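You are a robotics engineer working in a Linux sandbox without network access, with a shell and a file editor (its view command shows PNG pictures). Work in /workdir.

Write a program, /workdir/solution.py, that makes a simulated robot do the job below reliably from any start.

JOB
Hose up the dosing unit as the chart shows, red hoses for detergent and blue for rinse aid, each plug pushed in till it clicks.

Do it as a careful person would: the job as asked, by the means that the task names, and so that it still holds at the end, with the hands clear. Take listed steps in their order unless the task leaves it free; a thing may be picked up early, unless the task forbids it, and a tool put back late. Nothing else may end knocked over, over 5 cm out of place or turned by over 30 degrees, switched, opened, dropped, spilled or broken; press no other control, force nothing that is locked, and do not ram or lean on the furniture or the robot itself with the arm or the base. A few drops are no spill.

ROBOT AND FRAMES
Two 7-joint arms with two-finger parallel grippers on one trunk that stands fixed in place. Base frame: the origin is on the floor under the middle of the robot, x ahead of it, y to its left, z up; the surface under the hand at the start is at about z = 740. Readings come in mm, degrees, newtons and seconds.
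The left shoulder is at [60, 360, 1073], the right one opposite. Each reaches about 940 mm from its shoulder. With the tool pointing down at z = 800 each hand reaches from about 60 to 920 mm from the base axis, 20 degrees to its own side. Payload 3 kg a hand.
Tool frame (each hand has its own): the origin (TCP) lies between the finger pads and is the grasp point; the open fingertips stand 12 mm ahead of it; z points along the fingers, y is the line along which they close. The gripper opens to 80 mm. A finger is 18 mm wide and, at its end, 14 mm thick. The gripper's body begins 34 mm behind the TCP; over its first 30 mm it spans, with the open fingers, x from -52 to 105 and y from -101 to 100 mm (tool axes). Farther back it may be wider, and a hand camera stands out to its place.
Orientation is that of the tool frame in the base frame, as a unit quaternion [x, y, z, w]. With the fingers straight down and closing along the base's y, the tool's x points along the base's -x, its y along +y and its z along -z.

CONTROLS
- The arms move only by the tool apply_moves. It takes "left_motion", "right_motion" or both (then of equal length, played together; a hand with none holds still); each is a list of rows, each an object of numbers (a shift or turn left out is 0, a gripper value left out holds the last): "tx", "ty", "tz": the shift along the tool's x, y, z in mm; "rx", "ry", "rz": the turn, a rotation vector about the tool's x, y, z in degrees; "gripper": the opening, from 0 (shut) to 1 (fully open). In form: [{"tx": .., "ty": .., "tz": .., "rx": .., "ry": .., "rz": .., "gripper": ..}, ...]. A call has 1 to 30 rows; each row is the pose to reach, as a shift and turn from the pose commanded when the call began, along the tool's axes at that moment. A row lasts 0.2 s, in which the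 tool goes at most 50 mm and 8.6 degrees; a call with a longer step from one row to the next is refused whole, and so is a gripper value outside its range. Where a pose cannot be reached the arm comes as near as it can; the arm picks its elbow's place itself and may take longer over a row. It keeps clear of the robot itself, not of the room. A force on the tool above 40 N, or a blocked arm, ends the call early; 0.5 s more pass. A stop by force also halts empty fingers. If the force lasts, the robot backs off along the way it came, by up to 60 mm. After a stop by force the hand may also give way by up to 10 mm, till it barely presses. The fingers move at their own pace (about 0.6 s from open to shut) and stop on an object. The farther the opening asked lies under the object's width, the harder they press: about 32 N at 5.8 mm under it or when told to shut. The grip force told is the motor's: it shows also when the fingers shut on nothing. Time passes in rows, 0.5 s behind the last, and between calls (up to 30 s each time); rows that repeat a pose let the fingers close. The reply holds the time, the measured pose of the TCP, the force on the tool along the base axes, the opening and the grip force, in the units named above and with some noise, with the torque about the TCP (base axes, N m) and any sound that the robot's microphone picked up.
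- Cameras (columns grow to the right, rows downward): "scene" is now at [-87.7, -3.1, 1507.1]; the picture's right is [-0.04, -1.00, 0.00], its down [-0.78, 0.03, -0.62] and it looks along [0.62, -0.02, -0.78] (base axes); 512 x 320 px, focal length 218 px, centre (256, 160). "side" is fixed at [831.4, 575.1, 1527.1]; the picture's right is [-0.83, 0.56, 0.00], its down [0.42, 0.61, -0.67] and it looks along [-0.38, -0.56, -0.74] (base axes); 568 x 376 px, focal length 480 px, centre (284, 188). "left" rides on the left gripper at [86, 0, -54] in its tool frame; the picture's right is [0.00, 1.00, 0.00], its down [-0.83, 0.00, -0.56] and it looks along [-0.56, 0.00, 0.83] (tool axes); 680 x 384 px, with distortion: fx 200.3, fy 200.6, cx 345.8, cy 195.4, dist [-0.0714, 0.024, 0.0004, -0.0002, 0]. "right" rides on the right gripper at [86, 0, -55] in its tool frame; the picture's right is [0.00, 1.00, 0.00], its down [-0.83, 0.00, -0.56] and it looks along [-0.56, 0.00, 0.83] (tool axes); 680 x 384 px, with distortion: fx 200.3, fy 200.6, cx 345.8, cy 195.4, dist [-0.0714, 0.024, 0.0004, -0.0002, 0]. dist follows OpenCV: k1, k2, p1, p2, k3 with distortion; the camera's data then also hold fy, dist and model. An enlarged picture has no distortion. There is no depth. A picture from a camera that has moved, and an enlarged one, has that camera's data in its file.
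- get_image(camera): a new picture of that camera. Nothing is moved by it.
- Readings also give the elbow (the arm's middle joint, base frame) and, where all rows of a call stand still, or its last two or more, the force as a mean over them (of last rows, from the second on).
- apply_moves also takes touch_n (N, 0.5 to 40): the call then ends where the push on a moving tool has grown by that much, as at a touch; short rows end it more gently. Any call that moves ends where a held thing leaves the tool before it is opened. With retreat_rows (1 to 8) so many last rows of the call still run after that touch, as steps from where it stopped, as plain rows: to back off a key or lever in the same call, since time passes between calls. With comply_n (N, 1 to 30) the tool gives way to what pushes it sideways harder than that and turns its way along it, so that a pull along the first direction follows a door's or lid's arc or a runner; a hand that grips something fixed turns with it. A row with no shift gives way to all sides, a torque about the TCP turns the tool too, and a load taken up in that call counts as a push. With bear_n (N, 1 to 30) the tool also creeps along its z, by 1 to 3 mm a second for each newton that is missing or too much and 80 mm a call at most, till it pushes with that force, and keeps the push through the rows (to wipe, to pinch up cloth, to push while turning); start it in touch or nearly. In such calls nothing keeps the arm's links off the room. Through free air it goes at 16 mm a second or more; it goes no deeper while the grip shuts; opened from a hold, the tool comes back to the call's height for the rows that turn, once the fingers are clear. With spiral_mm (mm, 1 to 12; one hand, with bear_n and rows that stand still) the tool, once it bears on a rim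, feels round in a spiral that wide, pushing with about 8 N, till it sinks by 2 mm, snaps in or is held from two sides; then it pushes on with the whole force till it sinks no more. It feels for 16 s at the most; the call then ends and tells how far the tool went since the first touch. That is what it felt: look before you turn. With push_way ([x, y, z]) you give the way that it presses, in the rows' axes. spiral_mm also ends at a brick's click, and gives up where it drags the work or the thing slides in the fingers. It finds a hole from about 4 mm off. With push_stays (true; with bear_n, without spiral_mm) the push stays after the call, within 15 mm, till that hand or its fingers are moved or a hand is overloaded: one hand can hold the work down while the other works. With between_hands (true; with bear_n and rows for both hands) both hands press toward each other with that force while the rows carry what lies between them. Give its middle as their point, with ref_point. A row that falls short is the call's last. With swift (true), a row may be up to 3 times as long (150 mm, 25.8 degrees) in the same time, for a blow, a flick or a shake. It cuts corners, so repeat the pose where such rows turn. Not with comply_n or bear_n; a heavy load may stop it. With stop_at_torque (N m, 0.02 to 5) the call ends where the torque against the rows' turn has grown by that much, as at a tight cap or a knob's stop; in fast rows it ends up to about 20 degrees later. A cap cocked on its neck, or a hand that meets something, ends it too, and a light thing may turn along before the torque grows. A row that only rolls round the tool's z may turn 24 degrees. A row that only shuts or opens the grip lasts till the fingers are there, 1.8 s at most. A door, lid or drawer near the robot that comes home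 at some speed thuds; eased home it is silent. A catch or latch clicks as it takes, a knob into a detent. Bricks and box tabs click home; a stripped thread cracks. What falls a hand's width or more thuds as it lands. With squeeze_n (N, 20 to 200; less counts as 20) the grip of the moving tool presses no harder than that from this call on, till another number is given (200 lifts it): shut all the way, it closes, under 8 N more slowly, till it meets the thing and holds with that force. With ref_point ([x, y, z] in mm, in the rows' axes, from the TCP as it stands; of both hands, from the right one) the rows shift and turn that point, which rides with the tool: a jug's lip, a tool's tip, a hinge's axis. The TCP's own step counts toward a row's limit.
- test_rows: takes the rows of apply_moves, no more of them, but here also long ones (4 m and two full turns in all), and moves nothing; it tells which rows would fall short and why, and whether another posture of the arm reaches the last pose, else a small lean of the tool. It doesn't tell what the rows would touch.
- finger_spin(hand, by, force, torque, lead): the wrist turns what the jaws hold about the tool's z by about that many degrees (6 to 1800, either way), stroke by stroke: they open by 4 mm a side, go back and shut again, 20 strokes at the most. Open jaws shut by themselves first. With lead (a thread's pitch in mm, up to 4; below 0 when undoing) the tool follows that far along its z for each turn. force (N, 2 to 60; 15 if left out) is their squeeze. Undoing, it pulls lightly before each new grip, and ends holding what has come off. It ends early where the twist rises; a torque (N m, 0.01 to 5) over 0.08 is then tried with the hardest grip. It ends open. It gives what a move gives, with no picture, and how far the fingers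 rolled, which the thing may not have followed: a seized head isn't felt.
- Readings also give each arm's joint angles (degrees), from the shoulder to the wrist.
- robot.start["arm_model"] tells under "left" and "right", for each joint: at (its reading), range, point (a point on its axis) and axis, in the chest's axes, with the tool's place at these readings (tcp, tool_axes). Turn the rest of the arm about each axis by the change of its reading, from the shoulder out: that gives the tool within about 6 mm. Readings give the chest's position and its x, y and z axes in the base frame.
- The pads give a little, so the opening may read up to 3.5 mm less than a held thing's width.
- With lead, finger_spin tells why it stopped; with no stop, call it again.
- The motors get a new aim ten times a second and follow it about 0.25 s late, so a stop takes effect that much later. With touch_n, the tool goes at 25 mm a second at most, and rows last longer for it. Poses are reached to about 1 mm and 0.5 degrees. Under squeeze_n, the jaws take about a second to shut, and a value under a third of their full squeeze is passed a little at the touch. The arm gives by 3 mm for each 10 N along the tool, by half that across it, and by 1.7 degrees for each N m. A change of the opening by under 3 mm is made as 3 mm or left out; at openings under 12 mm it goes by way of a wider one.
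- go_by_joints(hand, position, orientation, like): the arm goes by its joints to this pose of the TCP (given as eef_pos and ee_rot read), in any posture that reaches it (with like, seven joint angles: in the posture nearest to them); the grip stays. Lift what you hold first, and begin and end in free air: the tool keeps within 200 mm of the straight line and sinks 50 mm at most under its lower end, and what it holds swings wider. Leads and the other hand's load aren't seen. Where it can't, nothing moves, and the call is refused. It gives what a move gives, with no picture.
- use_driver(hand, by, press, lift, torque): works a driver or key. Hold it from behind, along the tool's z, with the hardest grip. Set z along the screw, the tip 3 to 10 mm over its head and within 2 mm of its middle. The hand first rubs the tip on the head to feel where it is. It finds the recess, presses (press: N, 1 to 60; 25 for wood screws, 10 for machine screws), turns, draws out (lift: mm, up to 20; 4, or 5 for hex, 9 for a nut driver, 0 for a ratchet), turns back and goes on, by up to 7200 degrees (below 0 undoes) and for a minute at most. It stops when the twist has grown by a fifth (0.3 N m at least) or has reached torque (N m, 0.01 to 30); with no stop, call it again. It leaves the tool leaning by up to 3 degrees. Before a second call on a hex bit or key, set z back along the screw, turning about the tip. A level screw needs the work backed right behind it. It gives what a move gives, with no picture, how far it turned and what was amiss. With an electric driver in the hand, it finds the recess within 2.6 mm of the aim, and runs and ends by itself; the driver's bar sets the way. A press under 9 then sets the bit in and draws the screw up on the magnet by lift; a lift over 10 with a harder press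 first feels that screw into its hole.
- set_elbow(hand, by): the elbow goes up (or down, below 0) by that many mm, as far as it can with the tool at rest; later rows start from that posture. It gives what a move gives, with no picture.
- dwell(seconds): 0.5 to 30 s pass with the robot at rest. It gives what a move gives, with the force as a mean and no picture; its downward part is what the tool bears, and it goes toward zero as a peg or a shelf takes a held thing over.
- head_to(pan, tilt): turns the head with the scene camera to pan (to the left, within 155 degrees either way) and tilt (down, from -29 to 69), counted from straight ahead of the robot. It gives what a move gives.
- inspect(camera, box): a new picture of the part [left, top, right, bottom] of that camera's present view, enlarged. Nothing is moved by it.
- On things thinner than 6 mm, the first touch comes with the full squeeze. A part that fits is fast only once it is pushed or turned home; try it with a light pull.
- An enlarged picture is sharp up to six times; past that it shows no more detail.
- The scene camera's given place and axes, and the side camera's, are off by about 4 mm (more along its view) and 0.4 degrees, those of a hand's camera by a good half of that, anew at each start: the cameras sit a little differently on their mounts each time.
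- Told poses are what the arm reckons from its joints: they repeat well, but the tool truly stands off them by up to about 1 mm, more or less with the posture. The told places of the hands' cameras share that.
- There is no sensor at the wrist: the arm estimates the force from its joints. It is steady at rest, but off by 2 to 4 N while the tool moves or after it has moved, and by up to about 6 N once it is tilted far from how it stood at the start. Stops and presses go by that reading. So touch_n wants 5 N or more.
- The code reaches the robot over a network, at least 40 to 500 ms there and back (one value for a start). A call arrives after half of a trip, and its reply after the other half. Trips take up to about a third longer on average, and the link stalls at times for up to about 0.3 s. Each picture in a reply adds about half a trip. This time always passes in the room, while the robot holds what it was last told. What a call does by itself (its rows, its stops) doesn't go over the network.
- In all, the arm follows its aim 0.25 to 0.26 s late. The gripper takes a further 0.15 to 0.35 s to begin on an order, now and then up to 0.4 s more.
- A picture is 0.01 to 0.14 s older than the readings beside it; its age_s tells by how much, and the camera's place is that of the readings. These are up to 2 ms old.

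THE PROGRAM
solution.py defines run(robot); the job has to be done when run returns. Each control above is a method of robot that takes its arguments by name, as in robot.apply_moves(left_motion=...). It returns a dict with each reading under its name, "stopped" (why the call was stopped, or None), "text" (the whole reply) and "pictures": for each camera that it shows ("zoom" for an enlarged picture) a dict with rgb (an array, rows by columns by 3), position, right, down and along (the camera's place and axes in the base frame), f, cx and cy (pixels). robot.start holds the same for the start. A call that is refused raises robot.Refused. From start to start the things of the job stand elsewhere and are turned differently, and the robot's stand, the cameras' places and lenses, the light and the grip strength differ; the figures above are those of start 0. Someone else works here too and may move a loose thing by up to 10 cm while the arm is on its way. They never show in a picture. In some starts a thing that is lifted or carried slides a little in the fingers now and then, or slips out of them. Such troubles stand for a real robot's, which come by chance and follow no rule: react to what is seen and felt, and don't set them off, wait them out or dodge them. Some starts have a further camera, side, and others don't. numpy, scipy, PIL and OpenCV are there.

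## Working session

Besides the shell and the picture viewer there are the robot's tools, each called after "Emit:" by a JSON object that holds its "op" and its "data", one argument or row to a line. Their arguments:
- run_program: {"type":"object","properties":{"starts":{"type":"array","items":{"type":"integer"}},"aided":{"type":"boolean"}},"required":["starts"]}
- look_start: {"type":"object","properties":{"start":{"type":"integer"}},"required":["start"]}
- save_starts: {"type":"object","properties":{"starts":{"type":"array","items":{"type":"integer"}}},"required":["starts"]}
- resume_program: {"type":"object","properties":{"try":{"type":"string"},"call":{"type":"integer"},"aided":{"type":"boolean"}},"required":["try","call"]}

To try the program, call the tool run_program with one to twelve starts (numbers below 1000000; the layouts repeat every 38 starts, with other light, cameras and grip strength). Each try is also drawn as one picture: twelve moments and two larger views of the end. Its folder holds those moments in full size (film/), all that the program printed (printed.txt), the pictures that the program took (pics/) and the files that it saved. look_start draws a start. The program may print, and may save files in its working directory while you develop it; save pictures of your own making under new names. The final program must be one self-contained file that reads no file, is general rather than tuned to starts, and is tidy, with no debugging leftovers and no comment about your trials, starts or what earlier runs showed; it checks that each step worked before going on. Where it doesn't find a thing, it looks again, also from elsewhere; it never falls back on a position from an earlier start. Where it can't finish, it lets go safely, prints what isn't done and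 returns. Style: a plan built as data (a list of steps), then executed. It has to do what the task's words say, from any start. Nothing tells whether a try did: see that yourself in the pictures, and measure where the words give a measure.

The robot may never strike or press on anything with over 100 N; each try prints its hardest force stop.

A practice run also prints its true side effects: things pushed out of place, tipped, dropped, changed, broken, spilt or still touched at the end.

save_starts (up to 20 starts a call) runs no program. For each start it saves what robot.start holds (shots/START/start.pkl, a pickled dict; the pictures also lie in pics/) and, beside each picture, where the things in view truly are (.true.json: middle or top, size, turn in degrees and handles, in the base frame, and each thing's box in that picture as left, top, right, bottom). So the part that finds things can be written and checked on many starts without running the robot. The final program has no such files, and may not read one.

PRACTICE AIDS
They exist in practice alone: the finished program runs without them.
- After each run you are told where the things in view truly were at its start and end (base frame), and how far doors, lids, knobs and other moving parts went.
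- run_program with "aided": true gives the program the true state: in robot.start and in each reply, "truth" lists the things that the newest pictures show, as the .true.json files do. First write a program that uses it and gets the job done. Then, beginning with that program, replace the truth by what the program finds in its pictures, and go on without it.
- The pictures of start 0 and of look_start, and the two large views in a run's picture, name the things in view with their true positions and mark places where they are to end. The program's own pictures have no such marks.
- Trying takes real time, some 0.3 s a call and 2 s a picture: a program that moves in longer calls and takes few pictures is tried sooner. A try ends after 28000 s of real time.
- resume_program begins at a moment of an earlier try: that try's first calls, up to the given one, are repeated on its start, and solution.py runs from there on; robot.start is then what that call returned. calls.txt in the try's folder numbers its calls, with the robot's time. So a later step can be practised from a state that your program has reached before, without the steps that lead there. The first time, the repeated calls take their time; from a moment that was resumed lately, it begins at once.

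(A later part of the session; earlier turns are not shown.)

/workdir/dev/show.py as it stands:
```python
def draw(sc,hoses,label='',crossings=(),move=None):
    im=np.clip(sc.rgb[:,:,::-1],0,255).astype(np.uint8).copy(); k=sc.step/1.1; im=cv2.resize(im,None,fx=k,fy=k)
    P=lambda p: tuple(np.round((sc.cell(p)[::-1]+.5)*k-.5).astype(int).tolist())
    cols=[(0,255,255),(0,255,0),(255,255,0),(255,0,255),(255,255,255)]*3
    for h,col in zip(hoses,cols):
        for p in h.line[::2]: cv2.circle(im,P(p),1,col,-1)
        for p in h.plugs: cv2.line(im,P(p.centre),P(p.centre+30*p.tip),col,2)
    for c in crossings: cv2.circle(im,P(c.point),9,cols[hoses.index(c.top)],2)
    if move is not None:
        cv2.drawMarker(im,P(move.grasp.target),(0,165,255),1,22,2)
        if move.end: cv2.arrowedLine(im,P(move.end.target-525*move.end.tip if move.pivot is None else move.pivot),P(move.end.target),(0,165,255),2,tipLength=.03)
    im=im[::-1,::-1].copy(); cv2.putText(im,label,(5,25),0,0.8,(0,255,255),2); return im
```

View /workdir/view/a.png

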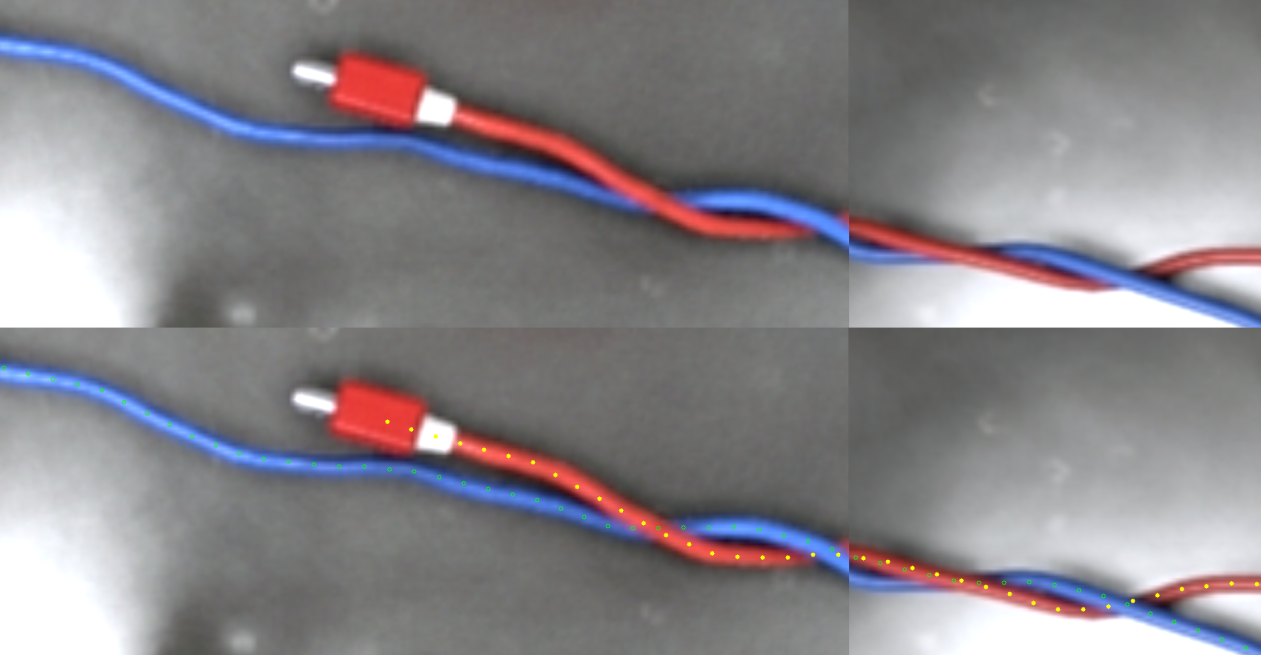

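```bash
cd /workdir && wc -l src/*.py && cat mk.sh && cat src/40_hose.py
```

```text
  106 src/10_arm.py
   53 src/20_see.py
  129 src/30_unit.py
  229 src/40_hose.py
   80 src/45_grasp.py
   38 src/46_grip.py
  152 src/47_table.py
  132 src/50_rig.py
  365 src/60_job.py
 1284 total
#!/bin/bash
cd /workdir; python - <<'P'
import glob
print(end='',file=open('solution.py','w'))
open('solution.py','w').write('\n\n\n'.join(open(f).read().strip('\n') for f in sorted(glob.glob('src/*.py')))+'\n')
P
if [ "$1" != final ]; then (echo; cat dev/show.py dev/hook.py "$@") >> solution.py; fi
python -m py_compile solution.py
COLOURS = ("red", "blue")
HOSE_LENGTH = 480
PLUG_Z, HOSE_Z = TABLE + 8.5, TABLE + 3
COLLAR_END, NOSE_END = 24, 26
STRIDE = 8


class Plug:
    """A plug that lies on the table: the middle of its body, and the way its nose points."""

    def __init__(self, colour, x, y, angle):
        self.colour, self.centre, self.angle = colour, vec(x, y, PLUG_Z), angle
        self.tip, self.across = heading(angle), heading(angle + 90)

    def outline(self, points, eye):
        """Signed distance of points from the body's outline as it is seen from `eye`."""
        ray = (self.centre - eye) / (self.centre[2] - eye[2])
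        offset = points - self.centre
        offset = (offset - offset[..., 2:] * ray)[..., :2]
        edges = np.array([21 * self.tip[:2], 12 * self.across[:2], 12 * ray[:2] + 1e-6])
        normals = edges[:, ::-1] * (1, -1) / np.linalg.norm(edges, axis=1, keepdims=True)
        return (np.abs(offset @ normals.T) - np.abs(normals @ edges.T).sum(1) / 2).max(-1) - 2.5


class Hose:
    """A traced hose: its plugs that were found, and its line from the first of them, in even strides."""

    def __init__(self, plugs, path):
        self.colour, self.plugs = plugs[0].colour, plugs
        points = np.vstack([plugs[0].centre, path] + [plug.centre for plug in plugs[1:]])
        self.line = resample(points * (1, 1, 0) + (0, 0, HOSE_Z), STRIDE)
        noses = [(plug.centre + NOSE_END * plug.tip) * (1, 1, 0) + (0, 0, HOSE_Z) for plug in plugs]
        self.whole = np.vstack([noses[0], self.line] + noses[1:])

    def ends(self):
        return zip(self.plugs, (self.line, self.line[::-1]))


class Scene:
    """A top view of the table made from hand-camera pictures, with the plugs that lie on it."""

    def __init__(self, views, dosing, low, high, step):
        self.views, self.dosing, self.step = views, dosing, step
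        self.grid = level_grid(low, high, TABLE + 4, step)
        self.rgb = np.zeros(self.grid.shape, np.float32)
        nearest = np.full(self.grid.shape[:2], np.inf)
        for view in views:
            rgb, inside = view.sample(self.grid)
            distance = np.where(inside & ~self.hidden_from(view), np.linalg.norm(self.grid - view.place, axis=2), np.inf)
            self.rgb[distance < nearest] = rgb[distance < nearest]
            nearest = np.minimum(nearest, distance)
        self.unseen = np.isinf(nearest)
        self.fixed = np.full(self.unseen.shape, TABLE, np.float32)
        for corners in sorted(dosing.solids(), key=lambda corners: corners[0, 2]):
            self.fill(self.fixed, corners, corners[0, 2] + 4)
        self.fixed = ndimage.maximum_filter(self.fixed, 2 * round(4 / step) + 1)
        self.tints = {colour: tint(self.rgb, colour) for colour in COLOURS}
        self.plugs = [plug for colour in COLOURS for plug in self.find_plugs(colour)]

    def cell(self, points):
        return (points[..., :2] - self.grid[0, 0, :2]) / self.step

    def read(self, image, points, order=1):
        return ndimage.map_coordinates(image, np.moveaxis(self.cell(points), -1, 0), order=order, mode="nearest")

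    def fill(self, image, points, value):
        outline = cv2.convexHull(np.round(self.cell(points)[:, ::-1]).astype(np.int32))
        return cv2.fillConvexPoly(image, outline, value)

    def hidden_from(self, view):
        mask = np.zeros(self.grid.shape[:2], np.uint8)
        for corners in self.dosing.solids():
            rays = corners - view.place
            depth = np.maximum(-rays[:, 2:], 20)
            self.fill(mask, view.place + rays * (view.place[2] - TABLE - 4) / depth, 1)
        return ndimage.binary_dilation(mask, iterations=round(1.5 / self.step))

    def nearest_view(self, point):
        return min(self.views, key=lambda view: np.linalg.norm(view.place - point))

    def find_plugs(self, colour):
        mask = ndimage.binary_closing(self.tints[colour] > 0.5)
        depth = ndimage.gaussian_filter(ndimage.distance_transform_edt(mask) * self.step, 2 / self.step)
        peaks = (depth == ndimage.maximum_filter(depth, round(12 / self.step))) & (depth > 5)
        plugs = []
        for score, plug in sorted((self.fit_plug(colour, p) for p in self.grid[peaks][:40]), key=lambda f: -f[0]):
            if score > 0.62 and all(np.linalg.norm(plug.centre - other.centre) > 14 for other in plugs):
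                plugs.append(plug)
        return plugs

    def fit_plug(self, colour, near):
        """The plug that best explains the coloured patch at a point, and how well, from 0 to 1."""
        view = self.nearest_view(near)
        grid = level_grid(near - 44, near + 44, PLUG_Z, max(0.7, self.step * 0.7))
        rgb = view.sample(grid)[0]
        shade, light = tint(rgb, colour), rgb.min(-1)

        def patch(plug, image, along, across):
            points = plug.centre + np.reshape(along, (-1, 1, 1)) * plug.tip + np.reshape(across, (-1, 1)) * plug.across
            return ndimage.map_coordinates(image, np.moveaxis((points - grid[0, 0])[..., :2], -1, 0) / (grid[1, 0, 0] - grid[0, 0, 0]), order=1)

        def likeness(plug):
            body = patch(plug, shade, [-10, -5, 0, 5, 10], [-6, 0, 6]).mean()
            collar = 1 - patch(plug, shade, [-21, -19], [-2, 2]).mean()
            white = np.clip(patch(plug, light, [-21, -19], [-2, 2]).mean() / (patch(plug, light, [-5, 5], [-5, 5]).mean() + 15) - 1, 0, 1)
            hose = patch(plug, shade, [-29, -33, -37], [-3, 0, 3]).max(1).mean()
            nose = 1 - patch(plug, shade, [19, 22, 25], [0]).mean()
            return body * (0.35 * collar + 0.2 * white + 0.3 * hose + 0.15 * nose)

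        def misfit(x):
            return np.clip(0.5 - Plug(colour, *x).outline(grid[window], view.place) / 3, 0, 1) - shade[window]

        start = view.ground(view.pixel(near), PLUG_Z)
        window = np.linalg.norm(grid - start, axis=2) < 24
        angle = max(range(0, 360, 10), key=lambda a: likeness(Plug(colour, start[0], start[1], a)))
        fit = least_squares(misfit, [start[0], start[1], angle], x_scale=[1, 1, 5], max_nfev=15)
        plug = Plug(colour, *fit.x)
        return likeness(plug), plug

    def evidence(self, colour, traced):
        """How much each point speaks for a further hose of a colour; it may run hidden under another, or out of sight."""
        covered = np.maximum(sum(self.tints.values()) - self.tints[colour], self.unseen)
        own = self.tints[colour].copy()
        for hose in traced:
            taken = own > 0
            taken[taken] = cKDTree(resample(hose.line, 2)[:, :2]).query(self.grid[taken][:, :2])[0] < 4
            covered[taken], own[taken] = 1, 0.4 * own[taken]
        return np.maximum(np.minimum(ndimage.gaussian_filter(own, 2 / self.step), 0.9), 0.4 * covered)

    def trace(self, plug, evidence):
        """Follows the hose from a plug by beam search: the possible paths, and their scores, step by step."""
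        paths = (plug.centre - COLLAR_END * plug.tip)[None, None] * (1, 1, 0) + (0, 0, HOSE_Z)
        angles, scores, stages = np.radians([plug.angle + 180]), np.zeros(1), []
        bends = np.radians(np.arange(-21, 22, 7))
        for _ in range(round((HOSE_LENGTH + 30) / STRIDE)):
            parent = np.repeat(np.arange(len(paths)), len(bends))
            angles = (angles[:, None] + bends).ravel()
            stride = STRIDE * np.column_stack([np.cos(angles), np.sin(angles), 0 * angles])
            ends = paths[parent, -1] + stride
            scores = (scores[:, None] - 2.0 * bends ** 2).ravel() + (self.read(evidence, ends) + self.read(evidence, ends - stride / 2)) / 2
            order = np.argsort(-scores)
            cells = np.column_stack([ends[:, :2] / 3, angles / 0.2]).round().astype(np.int64) @ (10 ** 8, 10 ** 4, 1)
            keep = order[np.sort(np.unique(cells[order], return_index=True)[1])[:500]]
            paths = np.concatenate([paths[parent[keep]], ends[keep, None]], 1)
            angles, scores = angles[keep], scores[keep]
            stages.append((paths, scores))
        return stages

    def pair_up(self, plugs, traced=()):
        """The hoses that best explain plugs of one colour, after their merit; a plug with no mate gives a hose with one plug."""
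        evidence = self.evidence(plugs[0].colour, traced) if plugs else None
        traces, singles = {plug: self.trace(plug, evidence) for plug in plugs}, []
        for plug, stages in traces.items():
            path = stages[-5][0][0]
            seen = np.cumsum(self.read(self.tints[plug.colour], path) - 0.5)
            singles.append(Hose([plug], path[:max(2, seen.argmax() + 1)]))
        choices = [(0, singles)]
        for one, other in itertools.combinations(plugs, 2):
            merit, hose = max(link(one, other, traces[one]), link(other, one, traces[other]), key=lambda found: found[0])
            if merit > 0.45:
                further, hoses = self.pair_up([plug for plug in plugs if plug not in hose.plugs], (*traced, hose))
                choices.append((merit + further, [hose] + hoses))
        return max(choices, key=lambda choice: choice[0])

    def find_hoses(self):
        return [hose for colour in COLOURS for hose in self.pair_up([plug for plug in self.plugs if plug.colour == colour])[1]]

    def dimming(self, hose, point):
        """How much of its colour a hose loses about a point, as it does where it passes under another."""
        line = resample(hose.whole, 1)
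        across = np.cross(Z, np.gradient(line, axis=0))
        strength = ndimage.gaussian_filter(excess(self.rgb, hose.colour), 0.5 / self.step)
        strength = np.max([self.read(strength, line + k * across) for k in (-1.5, 0, 1.5)], 0)
        distance = np.linalg.norm((line - point)[:, :2], axis=1)
        bare = np.any([abs(np.linalg.norm((line - plug.centre)[:, :2], axis=1) - 19) < 9 for plug in hose.plugs], 0)
        loss = np.where(bare, 0.35 * bare[distance.argmin()], 1 - strength / max(np.median(strength[~bare & (distance < 40)]), 1))
        return loss[distance < 14].max()

    def relief(self, without):
        """The height of the hoses and plugs on the table, leaving out a plug or a whole hose."""
        lying = np.maximum(*self.tints.values()) > 0.5
        gone = without.plugs if isinstance(without, Hose) else [without]
        for plug in gone:
            lying[lying] = plug.outline(self.grid[lying], self.nearest_view(plug.centre).place) > 1.5 + self.step
        if isinstance(without, Hose):
            lying[lying] = cKDTree(resample(without.line, 2)[:, :2]).query(self.grid[lying][:, :2])[0] > 5.5
        heights = np.where(ndimage.binary_opening(lying), TABLE + 6, TABLE).astype(np.float32)
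        for plug in self.plugs:
            if plug not in gone:
                for half_length, half_width, top in ((NOSE_END, 5, 14), (13, 9, 17)):
                    corners = [plug.centre + a * half_length * plug.tip + b * half_width * plug.across for a in (1, -1) for b in (1, -1)]
                    self.fill(heights, np.array(corners), TABLE + top)
        return np.maximum(heights, self.fixed)


def link(plug, mate, stages):
    """The best of the paths traced from a plug that ends at its mate after a hose's length, as (merit, hose)."""
    found = []
    for paths, scores in stages[-8:]:
        miss = np.linalg.norm((paths[:, -1] - mate.centre + COLLAR_END * mate.tip)[:, :2], axis=1)
        along = (paths[:, -1] - paths[:, -2]) @ mate.tip / STRIDE
        steps = paths.shape[1] - 1
        merit = scores / steps - np.maximum(miss - 4, 0) / 40 - (1 - along) / 2 - abs(STRIDE * steps - HOSE_LENGTH) / 200
        found.append((merit.max(), paths[merit.argmax()]))
    merit, path = max(found, key=lambda one: one[0])
    return merit, Hose([plug, mate], path)


def meetings(one, other):
    """The points at which two hoses cross or lie on each other."""
    line = resample(one.whole, 1)
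    distance = cKDTree(resample(other.whole, 1)[:, :2]).query(line[:, :2])[0]
    stretches, count = ndimage.label(distance < 2.5)
    return [line[index] for index, in ndimage.minimum_position(distance, stretches, range(1, count + 1))] if count else []


def cuts(start, end, path):
    """The points of a path just before it crosses the straight piece between two points."""
    way = unit((end - start) * (1, 1, 0))
    along, across = (path - start) @ way, (path - start) @ np.cross(Z, way)
    return [path[i] for i in np.flatnonzero(across[1:] * across[:-1] < 0)
            if 0 < along[i] + (along[i + 1] - along[i]) * across[i] / (across[i] - across[i + 1]) < (end - start) @ way]


def resample(path, spacing):
    run = np.append(0, np.cumsum(np.linalg.norm(np.diff(path, axis=0), axis=1)))
    return np.column_stack([np.interp(np.arange(0, run[-1] + 1e-6, spacing), run, axis) for axis in path.T])
```

```bash
cd /workdir && cat src/60_job.py
```

```text
# Each step joins two sockets with a hose. An end is (hand, socket, the way the hand faces in degrees from straight
# ahead); the outer socket comes first. A step waits for the sockets from which its plug would bar the hand.
PLAN = [
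    dict(colour="red", waits_for=[], ends=[("left", "detergent CAN", -35), ("right", "detergent IN", -10)]),
    dict(colour="blue", waits_for=[], ends=[("right", "BOILER", 25), ("left", "rinse OUT", 5)]),
    dict(colour="blue", waits_for=["detergent CAN"], ends=[("left", "rinse CAN", -38), ("right", "rinse IN", -10)]),
    dict(colour="red", waits_for=["BOILER"], ends=[("right", "TANK", 35), ("left", "detergent OUT", 5)]),
]
TABLE_BOX = [134, 8, 557, 247]
SEATED = 12.7
PARKING = {"left": 520, "right": -400}
TURNS = 60


def upright(hand):
    return grip_frame(SIDE[hand] * Y, Z, 0)


class Job:
    """Works through the plan, looking at the table anew before each hose."""

    def __init__(self, robot):
        self.rig, self.held, self.tried = Rig(robot), {}, []
        self.dosing = self.table = self.hose = self.move = None
        self.fruitless = 0

    def table_poses(self, place_of, yaw):
        rot = turn(Z, yaw) @ turn(Y, 15 - abs(yaw) / 4) @ DOWN
        return {hand: (place_of(205 * SIDE[hand] - 25 - 1.6 * yaw), rot) for hand in HANDS}

    def locate_unit(self):
        """Finds the dosing unit, then measures it and the cameras' mounts from three sides."""
        rig = self.rig
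        for ahead, left in ((500, -15), (420, -15), (560, 60), (500, -80)):
            rig.glide(self.table_poses(lambda y: vec(ahead, left + y, 1080), 0), exact=False)
            guess = find_unit([rig.look(hand, TABLE_BOX) for hand in HANDS])
            if guess is None:
                continue
            views = []
            for yaw in (-50, 50, 0):
                rig.glide(self.table_poses(lambda y: guess.at(-90, y, 1080), yaw), exact=False)
                views += [rig.look_at(hand, guess.poses[part][0], 120)
                          for hand, part in (("left", "cans"), ("left", "pump"), ("right", "pump"), ("right", "block"))]
            if fit := calibrate(views, guess):
                self.dosing, rig.mounts = fit
                rig.wall = self.dosing.at(0, WALL, 0)[1]
                return
        raise Trouble("the dosing unit was not found")

    def survey(self, yaw):
        """Looks at the table with both hands' cameras, and makes out the hoses and how they cross."""
        poses = self.table_poses(lambda y: self.dosing.at(-90, y, 1080), yaw)
        for hand in sorted(HANDS, key=lambda hand: SIDE[hand] * self.rig.pose(hand)[0][1]):
            self.rig.swing(hand, *poses[hand])
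        views = [self.rig.look(hand, TABLE_BOX) for hand in HANDS]
        if loose := {name for name in self.dosing.plugged if self.dosing.looks_empty(name, views)}:
            self.dosing.plugged -= loose
            raise Trouble(f"no plug is seen in {' and '.join(loose)}")
        scene = Scene(views, self.dosing, self.dosing.at(-345, -600, 0), self.dosing.at(20, 450, 0), 1.5)
        hoses = scene.find_hoses()
        crossings = [self.crossing(scene, pair, point) for pair in itertools.combinations(hoses, 2) for point in meetings(*pair)]
        self.table = Table(scene, hoses, crossings, self.rig.arms, [step["colour"] for step in self.next_steps()], self.tried)

    def crossing(self, scene, pair, point):
        """Which of two hoses lies on top at a point; two of one colour take a closer look."""
        views = scene.views
        if pair[0].colour == pair[1].colour:
            views = [self.rig.look_at(scene.nearest_view(point).hand, point, 50)]
        close = Scene(views, self.dosing, point - 45, point + 45, 0.6)
        return Crossing(*sorted(pair, key=lambda hose: close.dimming(hose, point)), point)

    def look_closely(self, hand, grasp):
        """The grasp, corrected by a picture from close above."""
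        view = self.rig.look_at(hand, grasp.target, 60)
        scene = Scene([view], self.dosing, grasp.target - 60, grasp.target + 60, 0.7)
        if grasp.width == PLUG_WIDTH:
            for plug in scene.plugs:
                if plug.colour == grasp.colour and np.linalg.norm(plug.centre - grasp.target) < 15 and plug.tip @ grasp.tip > 0.9:
                    return grasp.moved(plug.centre, plug.tip)
        else:
            points = scene.grid[scene.tints[grasp.colour] > 0.5]
            points = points[np.linalg.norm(points - grasp.target, axis=1) < 12]
            if len(points) > 80:
                return grasp.moved(points.mean(0), grasp.tip)
        raise Trouble("the hose no longer lies where it was seen")

    def park(self, hand):
        self.rig.swing(hand, *self.rig.arms[hand].unfolded(self.dosing.at(-170, PARKING[hand], 1080), turn(Z, -45 * SIDE[hand]) @ DOWN))

    def drift(self, hand, place, rot, **options):
        """Moves a hand straight through free air, as near to a pose as the arm can easily go."""
        self.rig.glide({hand: self.rig.arms[hand].unfolded(place, rot)}, exact=False, **options)

    def come_down(self, hand, grasp):
        """Sets the fingers down as the grasp, or the rake, asks after a close look; gives it as corrected."""
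        rig = self.rig
        self.tried.append(grasp.target)
        rig.swing(hand, *rig.arms[hand].unfolded(grasp.place + 170 * Z, grasp.rot), rig.posture(hand, grasp.place, grasp.rot))
        # A hand that has to look from aside also draws back, or a finger would hide the plug.
        aside = rig.arms[hand].unfolded(grasp.place + 70 * Z, grasp.rot)[0][0] - grasp.place[0]
        back = min(aside, max(0, 60 * grasp.rot[2, 0])) * unit(grasp.rot[:, 0] * (1, 1, 0))
        self.drift(hand, grasp.place + 70 * Z - back, grasp.rot, opening=grasp.looking)
        grasp = self.look_closely(hand, grasp)
        self.drift(hand, grasp.place + 60 * Z, grasp.rot, step=3, opening=grasp.opening)
        rig.glide({hand: (grasp.place + 22 * Z, grasp.rot)}, step=5, touch_n=15)
        for _ in range(2):
            rig.glide({hand: (grasp.place, grasp.rot)}, step=3, touch_n=7)
            if rig.pose(hand)[0][2] < grasp.place[2] + grasp.leeway:
                return grasp
            rig.glide({hand: (rig.pose(hand)[0] + 5 * Z, grasp.rot)})
        raise Trouble("a finger came down on something")

    def take(self, hand, grasp, slack=1.5):
        grasp = self.come_down(hand, grasp)
        self.rig.grip(hand, 0)
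        if not grasp.width - 3.5 < self.rig.gap(hand) < grasp.width + slack:
            raise Trouble("the fingers did not shut on the hose as they should")
        self.held[hand] = grasp

    def lift(self, hand):
        """Takes a hand up off the table or a socket, and away from the unit."""
        place, rot = self.rig.pose(hand)
        front = self.dosing.at(-130, 0, 0)[0]
        if place[2] < 920:
            self.rig.glide({hand: (place + 25 * Z, rot)}, step=15, exact=False)
            self.drift(hand, place + 55 * Z, rot)
        if place[0] > front:
            self.drift(hand, vec(front, place[1], max(self.rig.pose(hand)[0][2], TABLE + 90)), rot)

    def let_go(self, hand, way, opening):
        """Opens the fingers a little, draws the hand back and opens them fully."""
        self.held.pop(hand, None)
        self.rig.grip(hand, opening)
        place, rot = self.rig.pose(hand)
        self.rig.glide({hand: (place + 30 * way, rot)}, step=15, exact=False)
        self.drift(hand, place + 100 * way, rot)
        self.rig.grip(hand, 80)

    def lower(self, ends):
        """Lowers the held ends onto the table in the given grasps."""
        self.rig.glide({hand: (end.place + 25 * Z, end.rot) for hand, end in ends.items()})
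        for hand, end in ends.items():
            self.rig.glide({hand: (end.place + Z, end.rot)}, step=5, touch_n=7)

    def set_down(self, ends):
        self.lower(ends)
        for hand, end in ends.items():
            self.let_go(hand, Z, end.opening)

    def rake_out(self, hand, rake):
        """Draws a hose away from the unit with the shut fingertips."""
        self.rig.grip(hand, 0)
        rake = self.come_down(hand, rake)
        self.rig.glide({hand: (rake.place - 70 * X, rake.rot)}, step=8, exact=False)
        self.rig.glide({hand: (rake.place - 60 * X + 120 * Z, rake.rot)}, step=20, exact=False)

    def overhangs(self, hand, colour):
        """Whether the free hand sees a hose of this colour across the table's edge, where none was at the last survey."""
        strip = level_grid(self.dosing.at(EDGE - 15, -450, 0), self.dosing.at(EDGE + 3, 400, 0), HOSE_Z, 2)
        rgb, inside = self.rig.look_at(hand, self.dosing.at(EDGE, 50 * SIDE[hand], TABLE), 250).sample(strip)
        before = self.table.scene.read(self.table.scene.tints[colour], strip).max(0) > 0.5
        now = (tint(rgb, colour) * inside > 0.5).sum(0)
        return now[~ndimage.binary_dilation(before, iterations=8)].sum() > 8

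    def hang(self, hand, end):
        """Lifts the held end till the hose hangs free, and lets the hose down straight along a lane."""
        rig, length = self.rig, SPAN - end.beyond

        def waypoint(back, up, lean=0, margin=0):
            place = np.maximum(end.place + length * (up * Z - back * end.tip), (self.dosing.at(EDGE + margin, 0, 0)[0], -np.inf, 0))
            return rig.arms[hand].unfolded(place, turn(X, -SIDE[hand] * lean) @ end.rot)

        lean = next((lean for lean in (30, 45, 60) if rig.posture(hand, *waypoint(1.0, 1.03, lean)) is not None), 75)
        for margin in (85, 130, 160):
            rig.swing(hand, *waypoint(0.25, 0.45))
            rig.swing(hand, *waypoint(1.0, 1.0, lean, margin))
            rig.call("dwell", seconds=5)
            rig.glide({hand: waypoint(0.8, 0.85, 0.7 * lean, margin)}, exact=False)
            rig.swing(hand, *waypoint(0.35, 0.4, 0, margin / 2))
            self.lower({hand: end})
            if not self.overhangs(OTHER[hand], end.colour):
                break
            self.lift(hand)
        self.let_go(hand, Z, end.opening)

    def swing_over(self, hand, end, pivot):
        """Lifts the held end off whatever it lies on, as far as the pivot, and lays it down in a new direction."""
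        length, front = np.linalg.norm(end.target - pivot), self.dosing.at(-130, 0, 0)[0]
        for way, out, up in ((unit(self.held[hand].target - pivot), 0.6, 0.7), (end.tip, 0.6, 0.7), (end.tip, 0.87, 0.4)):
            place = pivot + length * out * way + max(length * up, 70) * Z
            self.rig.swing(hand, *self.rig.arms[hand].unfolded(np.minimum(place, (front, np.inf, np.inf)), end.rot))
        self.set_down({hand: end})

    def put_down(self):
        """Lays down what the hands hold: as the present move has it, or else along the best lane."""
        hand, *others = sorted(self.held, reverse=True)
        if self.move:
            end, pivot = self.held[hand].moved(self.move.end.target, self.move.end.tip), self.move.pivot
            return self.hang(hand, end) if pivot is None else self.swing_over(hand, end, pivot)
        _, spot, tail = min(self.table.lanes(hand, self.hose), key=lambda lane: lane[0])
        way = unit(spot - tail)
        if not others:
            return self.hang(hand, self.held[hand].moved(spot, way))
        for hand in HANDS:
            self.rig.swing(hand, *self.carrying_pose(hand, (spot + tail) / 2))
        # A plug that has slid out of the fingers leaves less hose between the hands.
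        slack = (8 + sum(45 for hand in HANDS if self.rig.gap(hand) < PLUG_WIDTH - 3.5)) * way
        self.set_down({"right": self.held["right"].moved(spot - slack, way), "left": self.held["left"].moved(tail + slack, -way)})

    def rearrange(self, move):
        """Makes one of the table's moves, which lays a hose better for mounting."""
        self.hose, self.move = move.hose, move
        self.park(OTHER[move.hand])
        if move.end is None:
            return self.rake_out(move.hand, move.grasp)
        self.take(move.hand, move.grasp, slack=0.29 * move.grasp.width)
        self.lift(move.hand)
        self.put_down()

    def carrying_pose(self, hand, middle):
        """The pose in which a hand holds its plug while the hose hangs slack between both hands."""
        return vec(max(self.dosing.at(-190, 0, 0)[0], 400), middle[1] + 170 * SIDE[hand], 980), upright(hand)

    def check_grip(self, hand, name):
        """How the plug sits in the fingers, provided that it can go into a socket so with the hand above the table."""
        grip = measure_grip(self.rig.look(hand, GRIP_BOX), self.rig.pose(hand)[0], self.held[hand].colour)
        flattest = 37 if name in PARTS["block"]["sockets"] else 32
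        if grip is None or not ((grip > (flattest, 3, -3)) & (grip < (68, 17, 14))).all():
            raise Trouble("a plug has shifted in the fingers")
        return grip

    def seat(self, name, facing, grip):
        """The pose of a hand that holds a plug home in a socket with this grip, and the level way it faces."""
        way, (slant, behind, above) = heading(facing + self.dosing.poses["pump"][1]), grip
        return self.dosing.socket(name) - above * way + (SEATED + behind) * Z, grip_frame(-Z, -way, slant), way

    def plug_in(self, hand, name, facing):
        """Pushes the held plug into a socket till it clicks, and lets go of it."""
        rig, (seat, rot, way) = self.rig, self.seat(name, facing, self.check_grip(hand, name))
        rig.swing(hand, seat - 70 * way + 100 * Z, rot, rig.posture(hand, seat, rot))
        for lean in (0, 0, 2, -2):
            rig.glide({hand: (seat + 50 * Z, rot)})
            seat, rot, _ = self.seat(name, facing, self.check_grip(hand, name) + (lean, 0, 0))
            rig.glide({hand: (seat + 19 * Z, rot)}, step=15)
            reply = rig.call("apply_moves", **{hand + "_motion": [{}] * 3}, bear_n=30, spiral_mm=5, push_way=(rot.T @ -Z).tolist())
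            if "snap" in reply["text"]:
                self.dosing.plugged.add(name)
                self.let_go(hand, -rot[:, 2], 25)
                return self.park(hand)
        raise Trouble(f"the plug did not click into {name}")

    def unplug(self, colour, hand, name, facing):
        """Takes a plug out of its socket again, so that its hose can be laid out anew."""
        rig, (seat, rot, way) = self.rig, self.seat(name, facing, USUAL_GRIP)
        rig.swing(hand, seat - 90 * rot[:, 2], rot, rig.posture(hand, seat, rot))
        rig.glide({hand: (seat - 45 * rot[:, 2], rot)}, step=15, opening=34)
        rig.glide({hand: (seat, rot)}, step=5, touch_n=10)
        rig.grip(hand, 0)
        if abs(rig.gap(hand) - PLUG_WIDTH + 1) > 2.5:
            self.let_go(hand, -rot[:, 2], 34)
            raise Trouble(f"the plug in {name} could not be taken")
        self.held[hand] = mounting_grasp(Plug(colour, 0, 0, 0))
        rig.glide({hand: (seat + 25 * Z, rot)}, step=2)
        self.dosing.plugged.remove(name)
        rig.glide({hand: (seat + 50 * Z, rot)})
        rig.glide({hand: (seat - 70 * way + 100 * Z, rot)}, exact=False)

    def connect(self, step, hose):
        """Takes a hose by both plugs and pushes them into the step's sockets."""
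        rig, self.hose, self.move = self.rig, hose, None
        self.park("right")
        for hand, plug in zip(HANDS, sorted(hose.plugs, key=lambda plug: -plug.centre[1])):
            self.take(hand, mounting_grasp(plug))
        self.tried.clear()
        for rise in (25, 45):
            poses = {hand: (rig.pose(hand)[0] + rise * vec(0, -0.2 * SIDE[hand], 1), rig.pose(hand)[1]) for hand in HANDS}
            rig.glide({hand: rig.arms[hand].unfolded(*pose) if rise > 25 else pose for hand, pose in poses.items()}, exact=False)
        first, socket, _ = step["ends"][0]
        rig.glide({hand: self.carrying_pose(hand, self.dosing.socket(socket) - 90 * SIDE[first] * Y) for hand in HANDS}, exact=False)
        self.check_grip(*step["ends"][1][:2])
        for end in step["ends"]:
            self.plug_in(*end)

    def advance(self):
        """Does the most useful next thing: connects a hose, or lays one ready for that."""
        table, moves = self.table, list(self.table.moves())
        fetches = [move for move in moves if len(move.hose.plugs) < 2 and move.end and move.pivot is None and not table.tries(move.grasp.target)]
        for step, hose in itertools.product(self.next_steps(), table.hoses):
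            if hose.colour == step["colour"] and table.is_ready(hose) and not fetches:
                self.fruitless = 0
                return self.connect(step, hose)
        self.fruitless = 0 if moves else self.fruitless + 1
        if not moves:
            return print("No hose can be taken as seen from here.")
        self.rearrange(min(fetches or moves, key=lambda move: move.cost + 0.4 * table.tries(move.grasp.target) + self.rig.random.random() * len(self.tried) / 20))

    def recover(self):
        """After trouble: takes a half-mounted hose off again, puts down what the hands hold, and leaves them clear."""
        rig = self.rig
        rig.call("dwell", seconds=1)
        for hand in HANDS:
            if hand not in self.held or rig.gap(hand) < 2:
                self.held.pop(hand, None)
                rig.grip(hand, max(rig.gap(hand), 29))
            self.lift(hand)
        for hand in HANDS:
            if hand not in self.held:
                rig.grip(hand, 80)
                self.park(hand)
        for step in self.open_steps():
            for hand, name, facing in step["ends"]:
                if name in self.dosing.plugged and hand not in self.held:
                    if OTHER[hand] in self.held:
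                        rig.swing(OTHER[hand], *self.carrying_pose(OTHER[hand], self.dosing.socket(name) - 90 * SIDE[hand] * Y))
                    self.move = None
                    self.unplug(step["colour"], hand, name, facing)
        if self.held:
            self.put_down()

    def give_up(self):
        """Lets go of what the hands still hold down at the table, and says what is left undone."""
        for hand in list(self.held):
            with contextlib.suppress(Trouble, self.rig.robot.Refused):
                self.lift(hand)
                spot = vec(self.dosing.at(-170, 0, 0)[0], self.rig.pose(hand)[0][1], 0)
                self.set_down({hand: self.held[hand].moved(spot, SIDE[hand] * Y)})
        for step in self.open_steps():
            print(f"Not done: the {step['colour']} hose between {step['ends'][0][1]} and {step['ends'][1][1]}.")

    def open_steps(self):
        return [step for step in PLAN if any(name not in self.dosing.plugged for _, name, _ in step["ends"])]

    def next_steps(self):
        return [step for step in self.open_steps() if self.dosing.plugged.issuperset(step["waits_for"])]

    def work(self):
        """Looks and acts in turns till every step of the plan is seen to be done; False if that does not come about."""
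        troubled = False
        for _ in range(TURNS):
            if self.fruitless == 6:
                break
            try:
                if troubled:
                    self.recover()
                troubled = False
                self.survey((0, -30, 30)[self.fruitless % 3] if self.open_steps() else 0)
                if not self.open_steps():
                    return True
                self.advance()
            except (Trouble, self.rig.robot.Refused) as trouble:
                print(f"Trying anew: {str(trouble).split(';')[0]}.")
                troubled = True
        return False


def run(robot):
    job = Job(robot)
    try:
        job.locate_unit()
    except (Trouble, robot.Refused) as trouble:
        return print(f"No hose is connected: {trouble}.")
    if job.work():
        print("All four hoses have clicked in and are seen in their sockets.")
    else:
        job.give_up()
```

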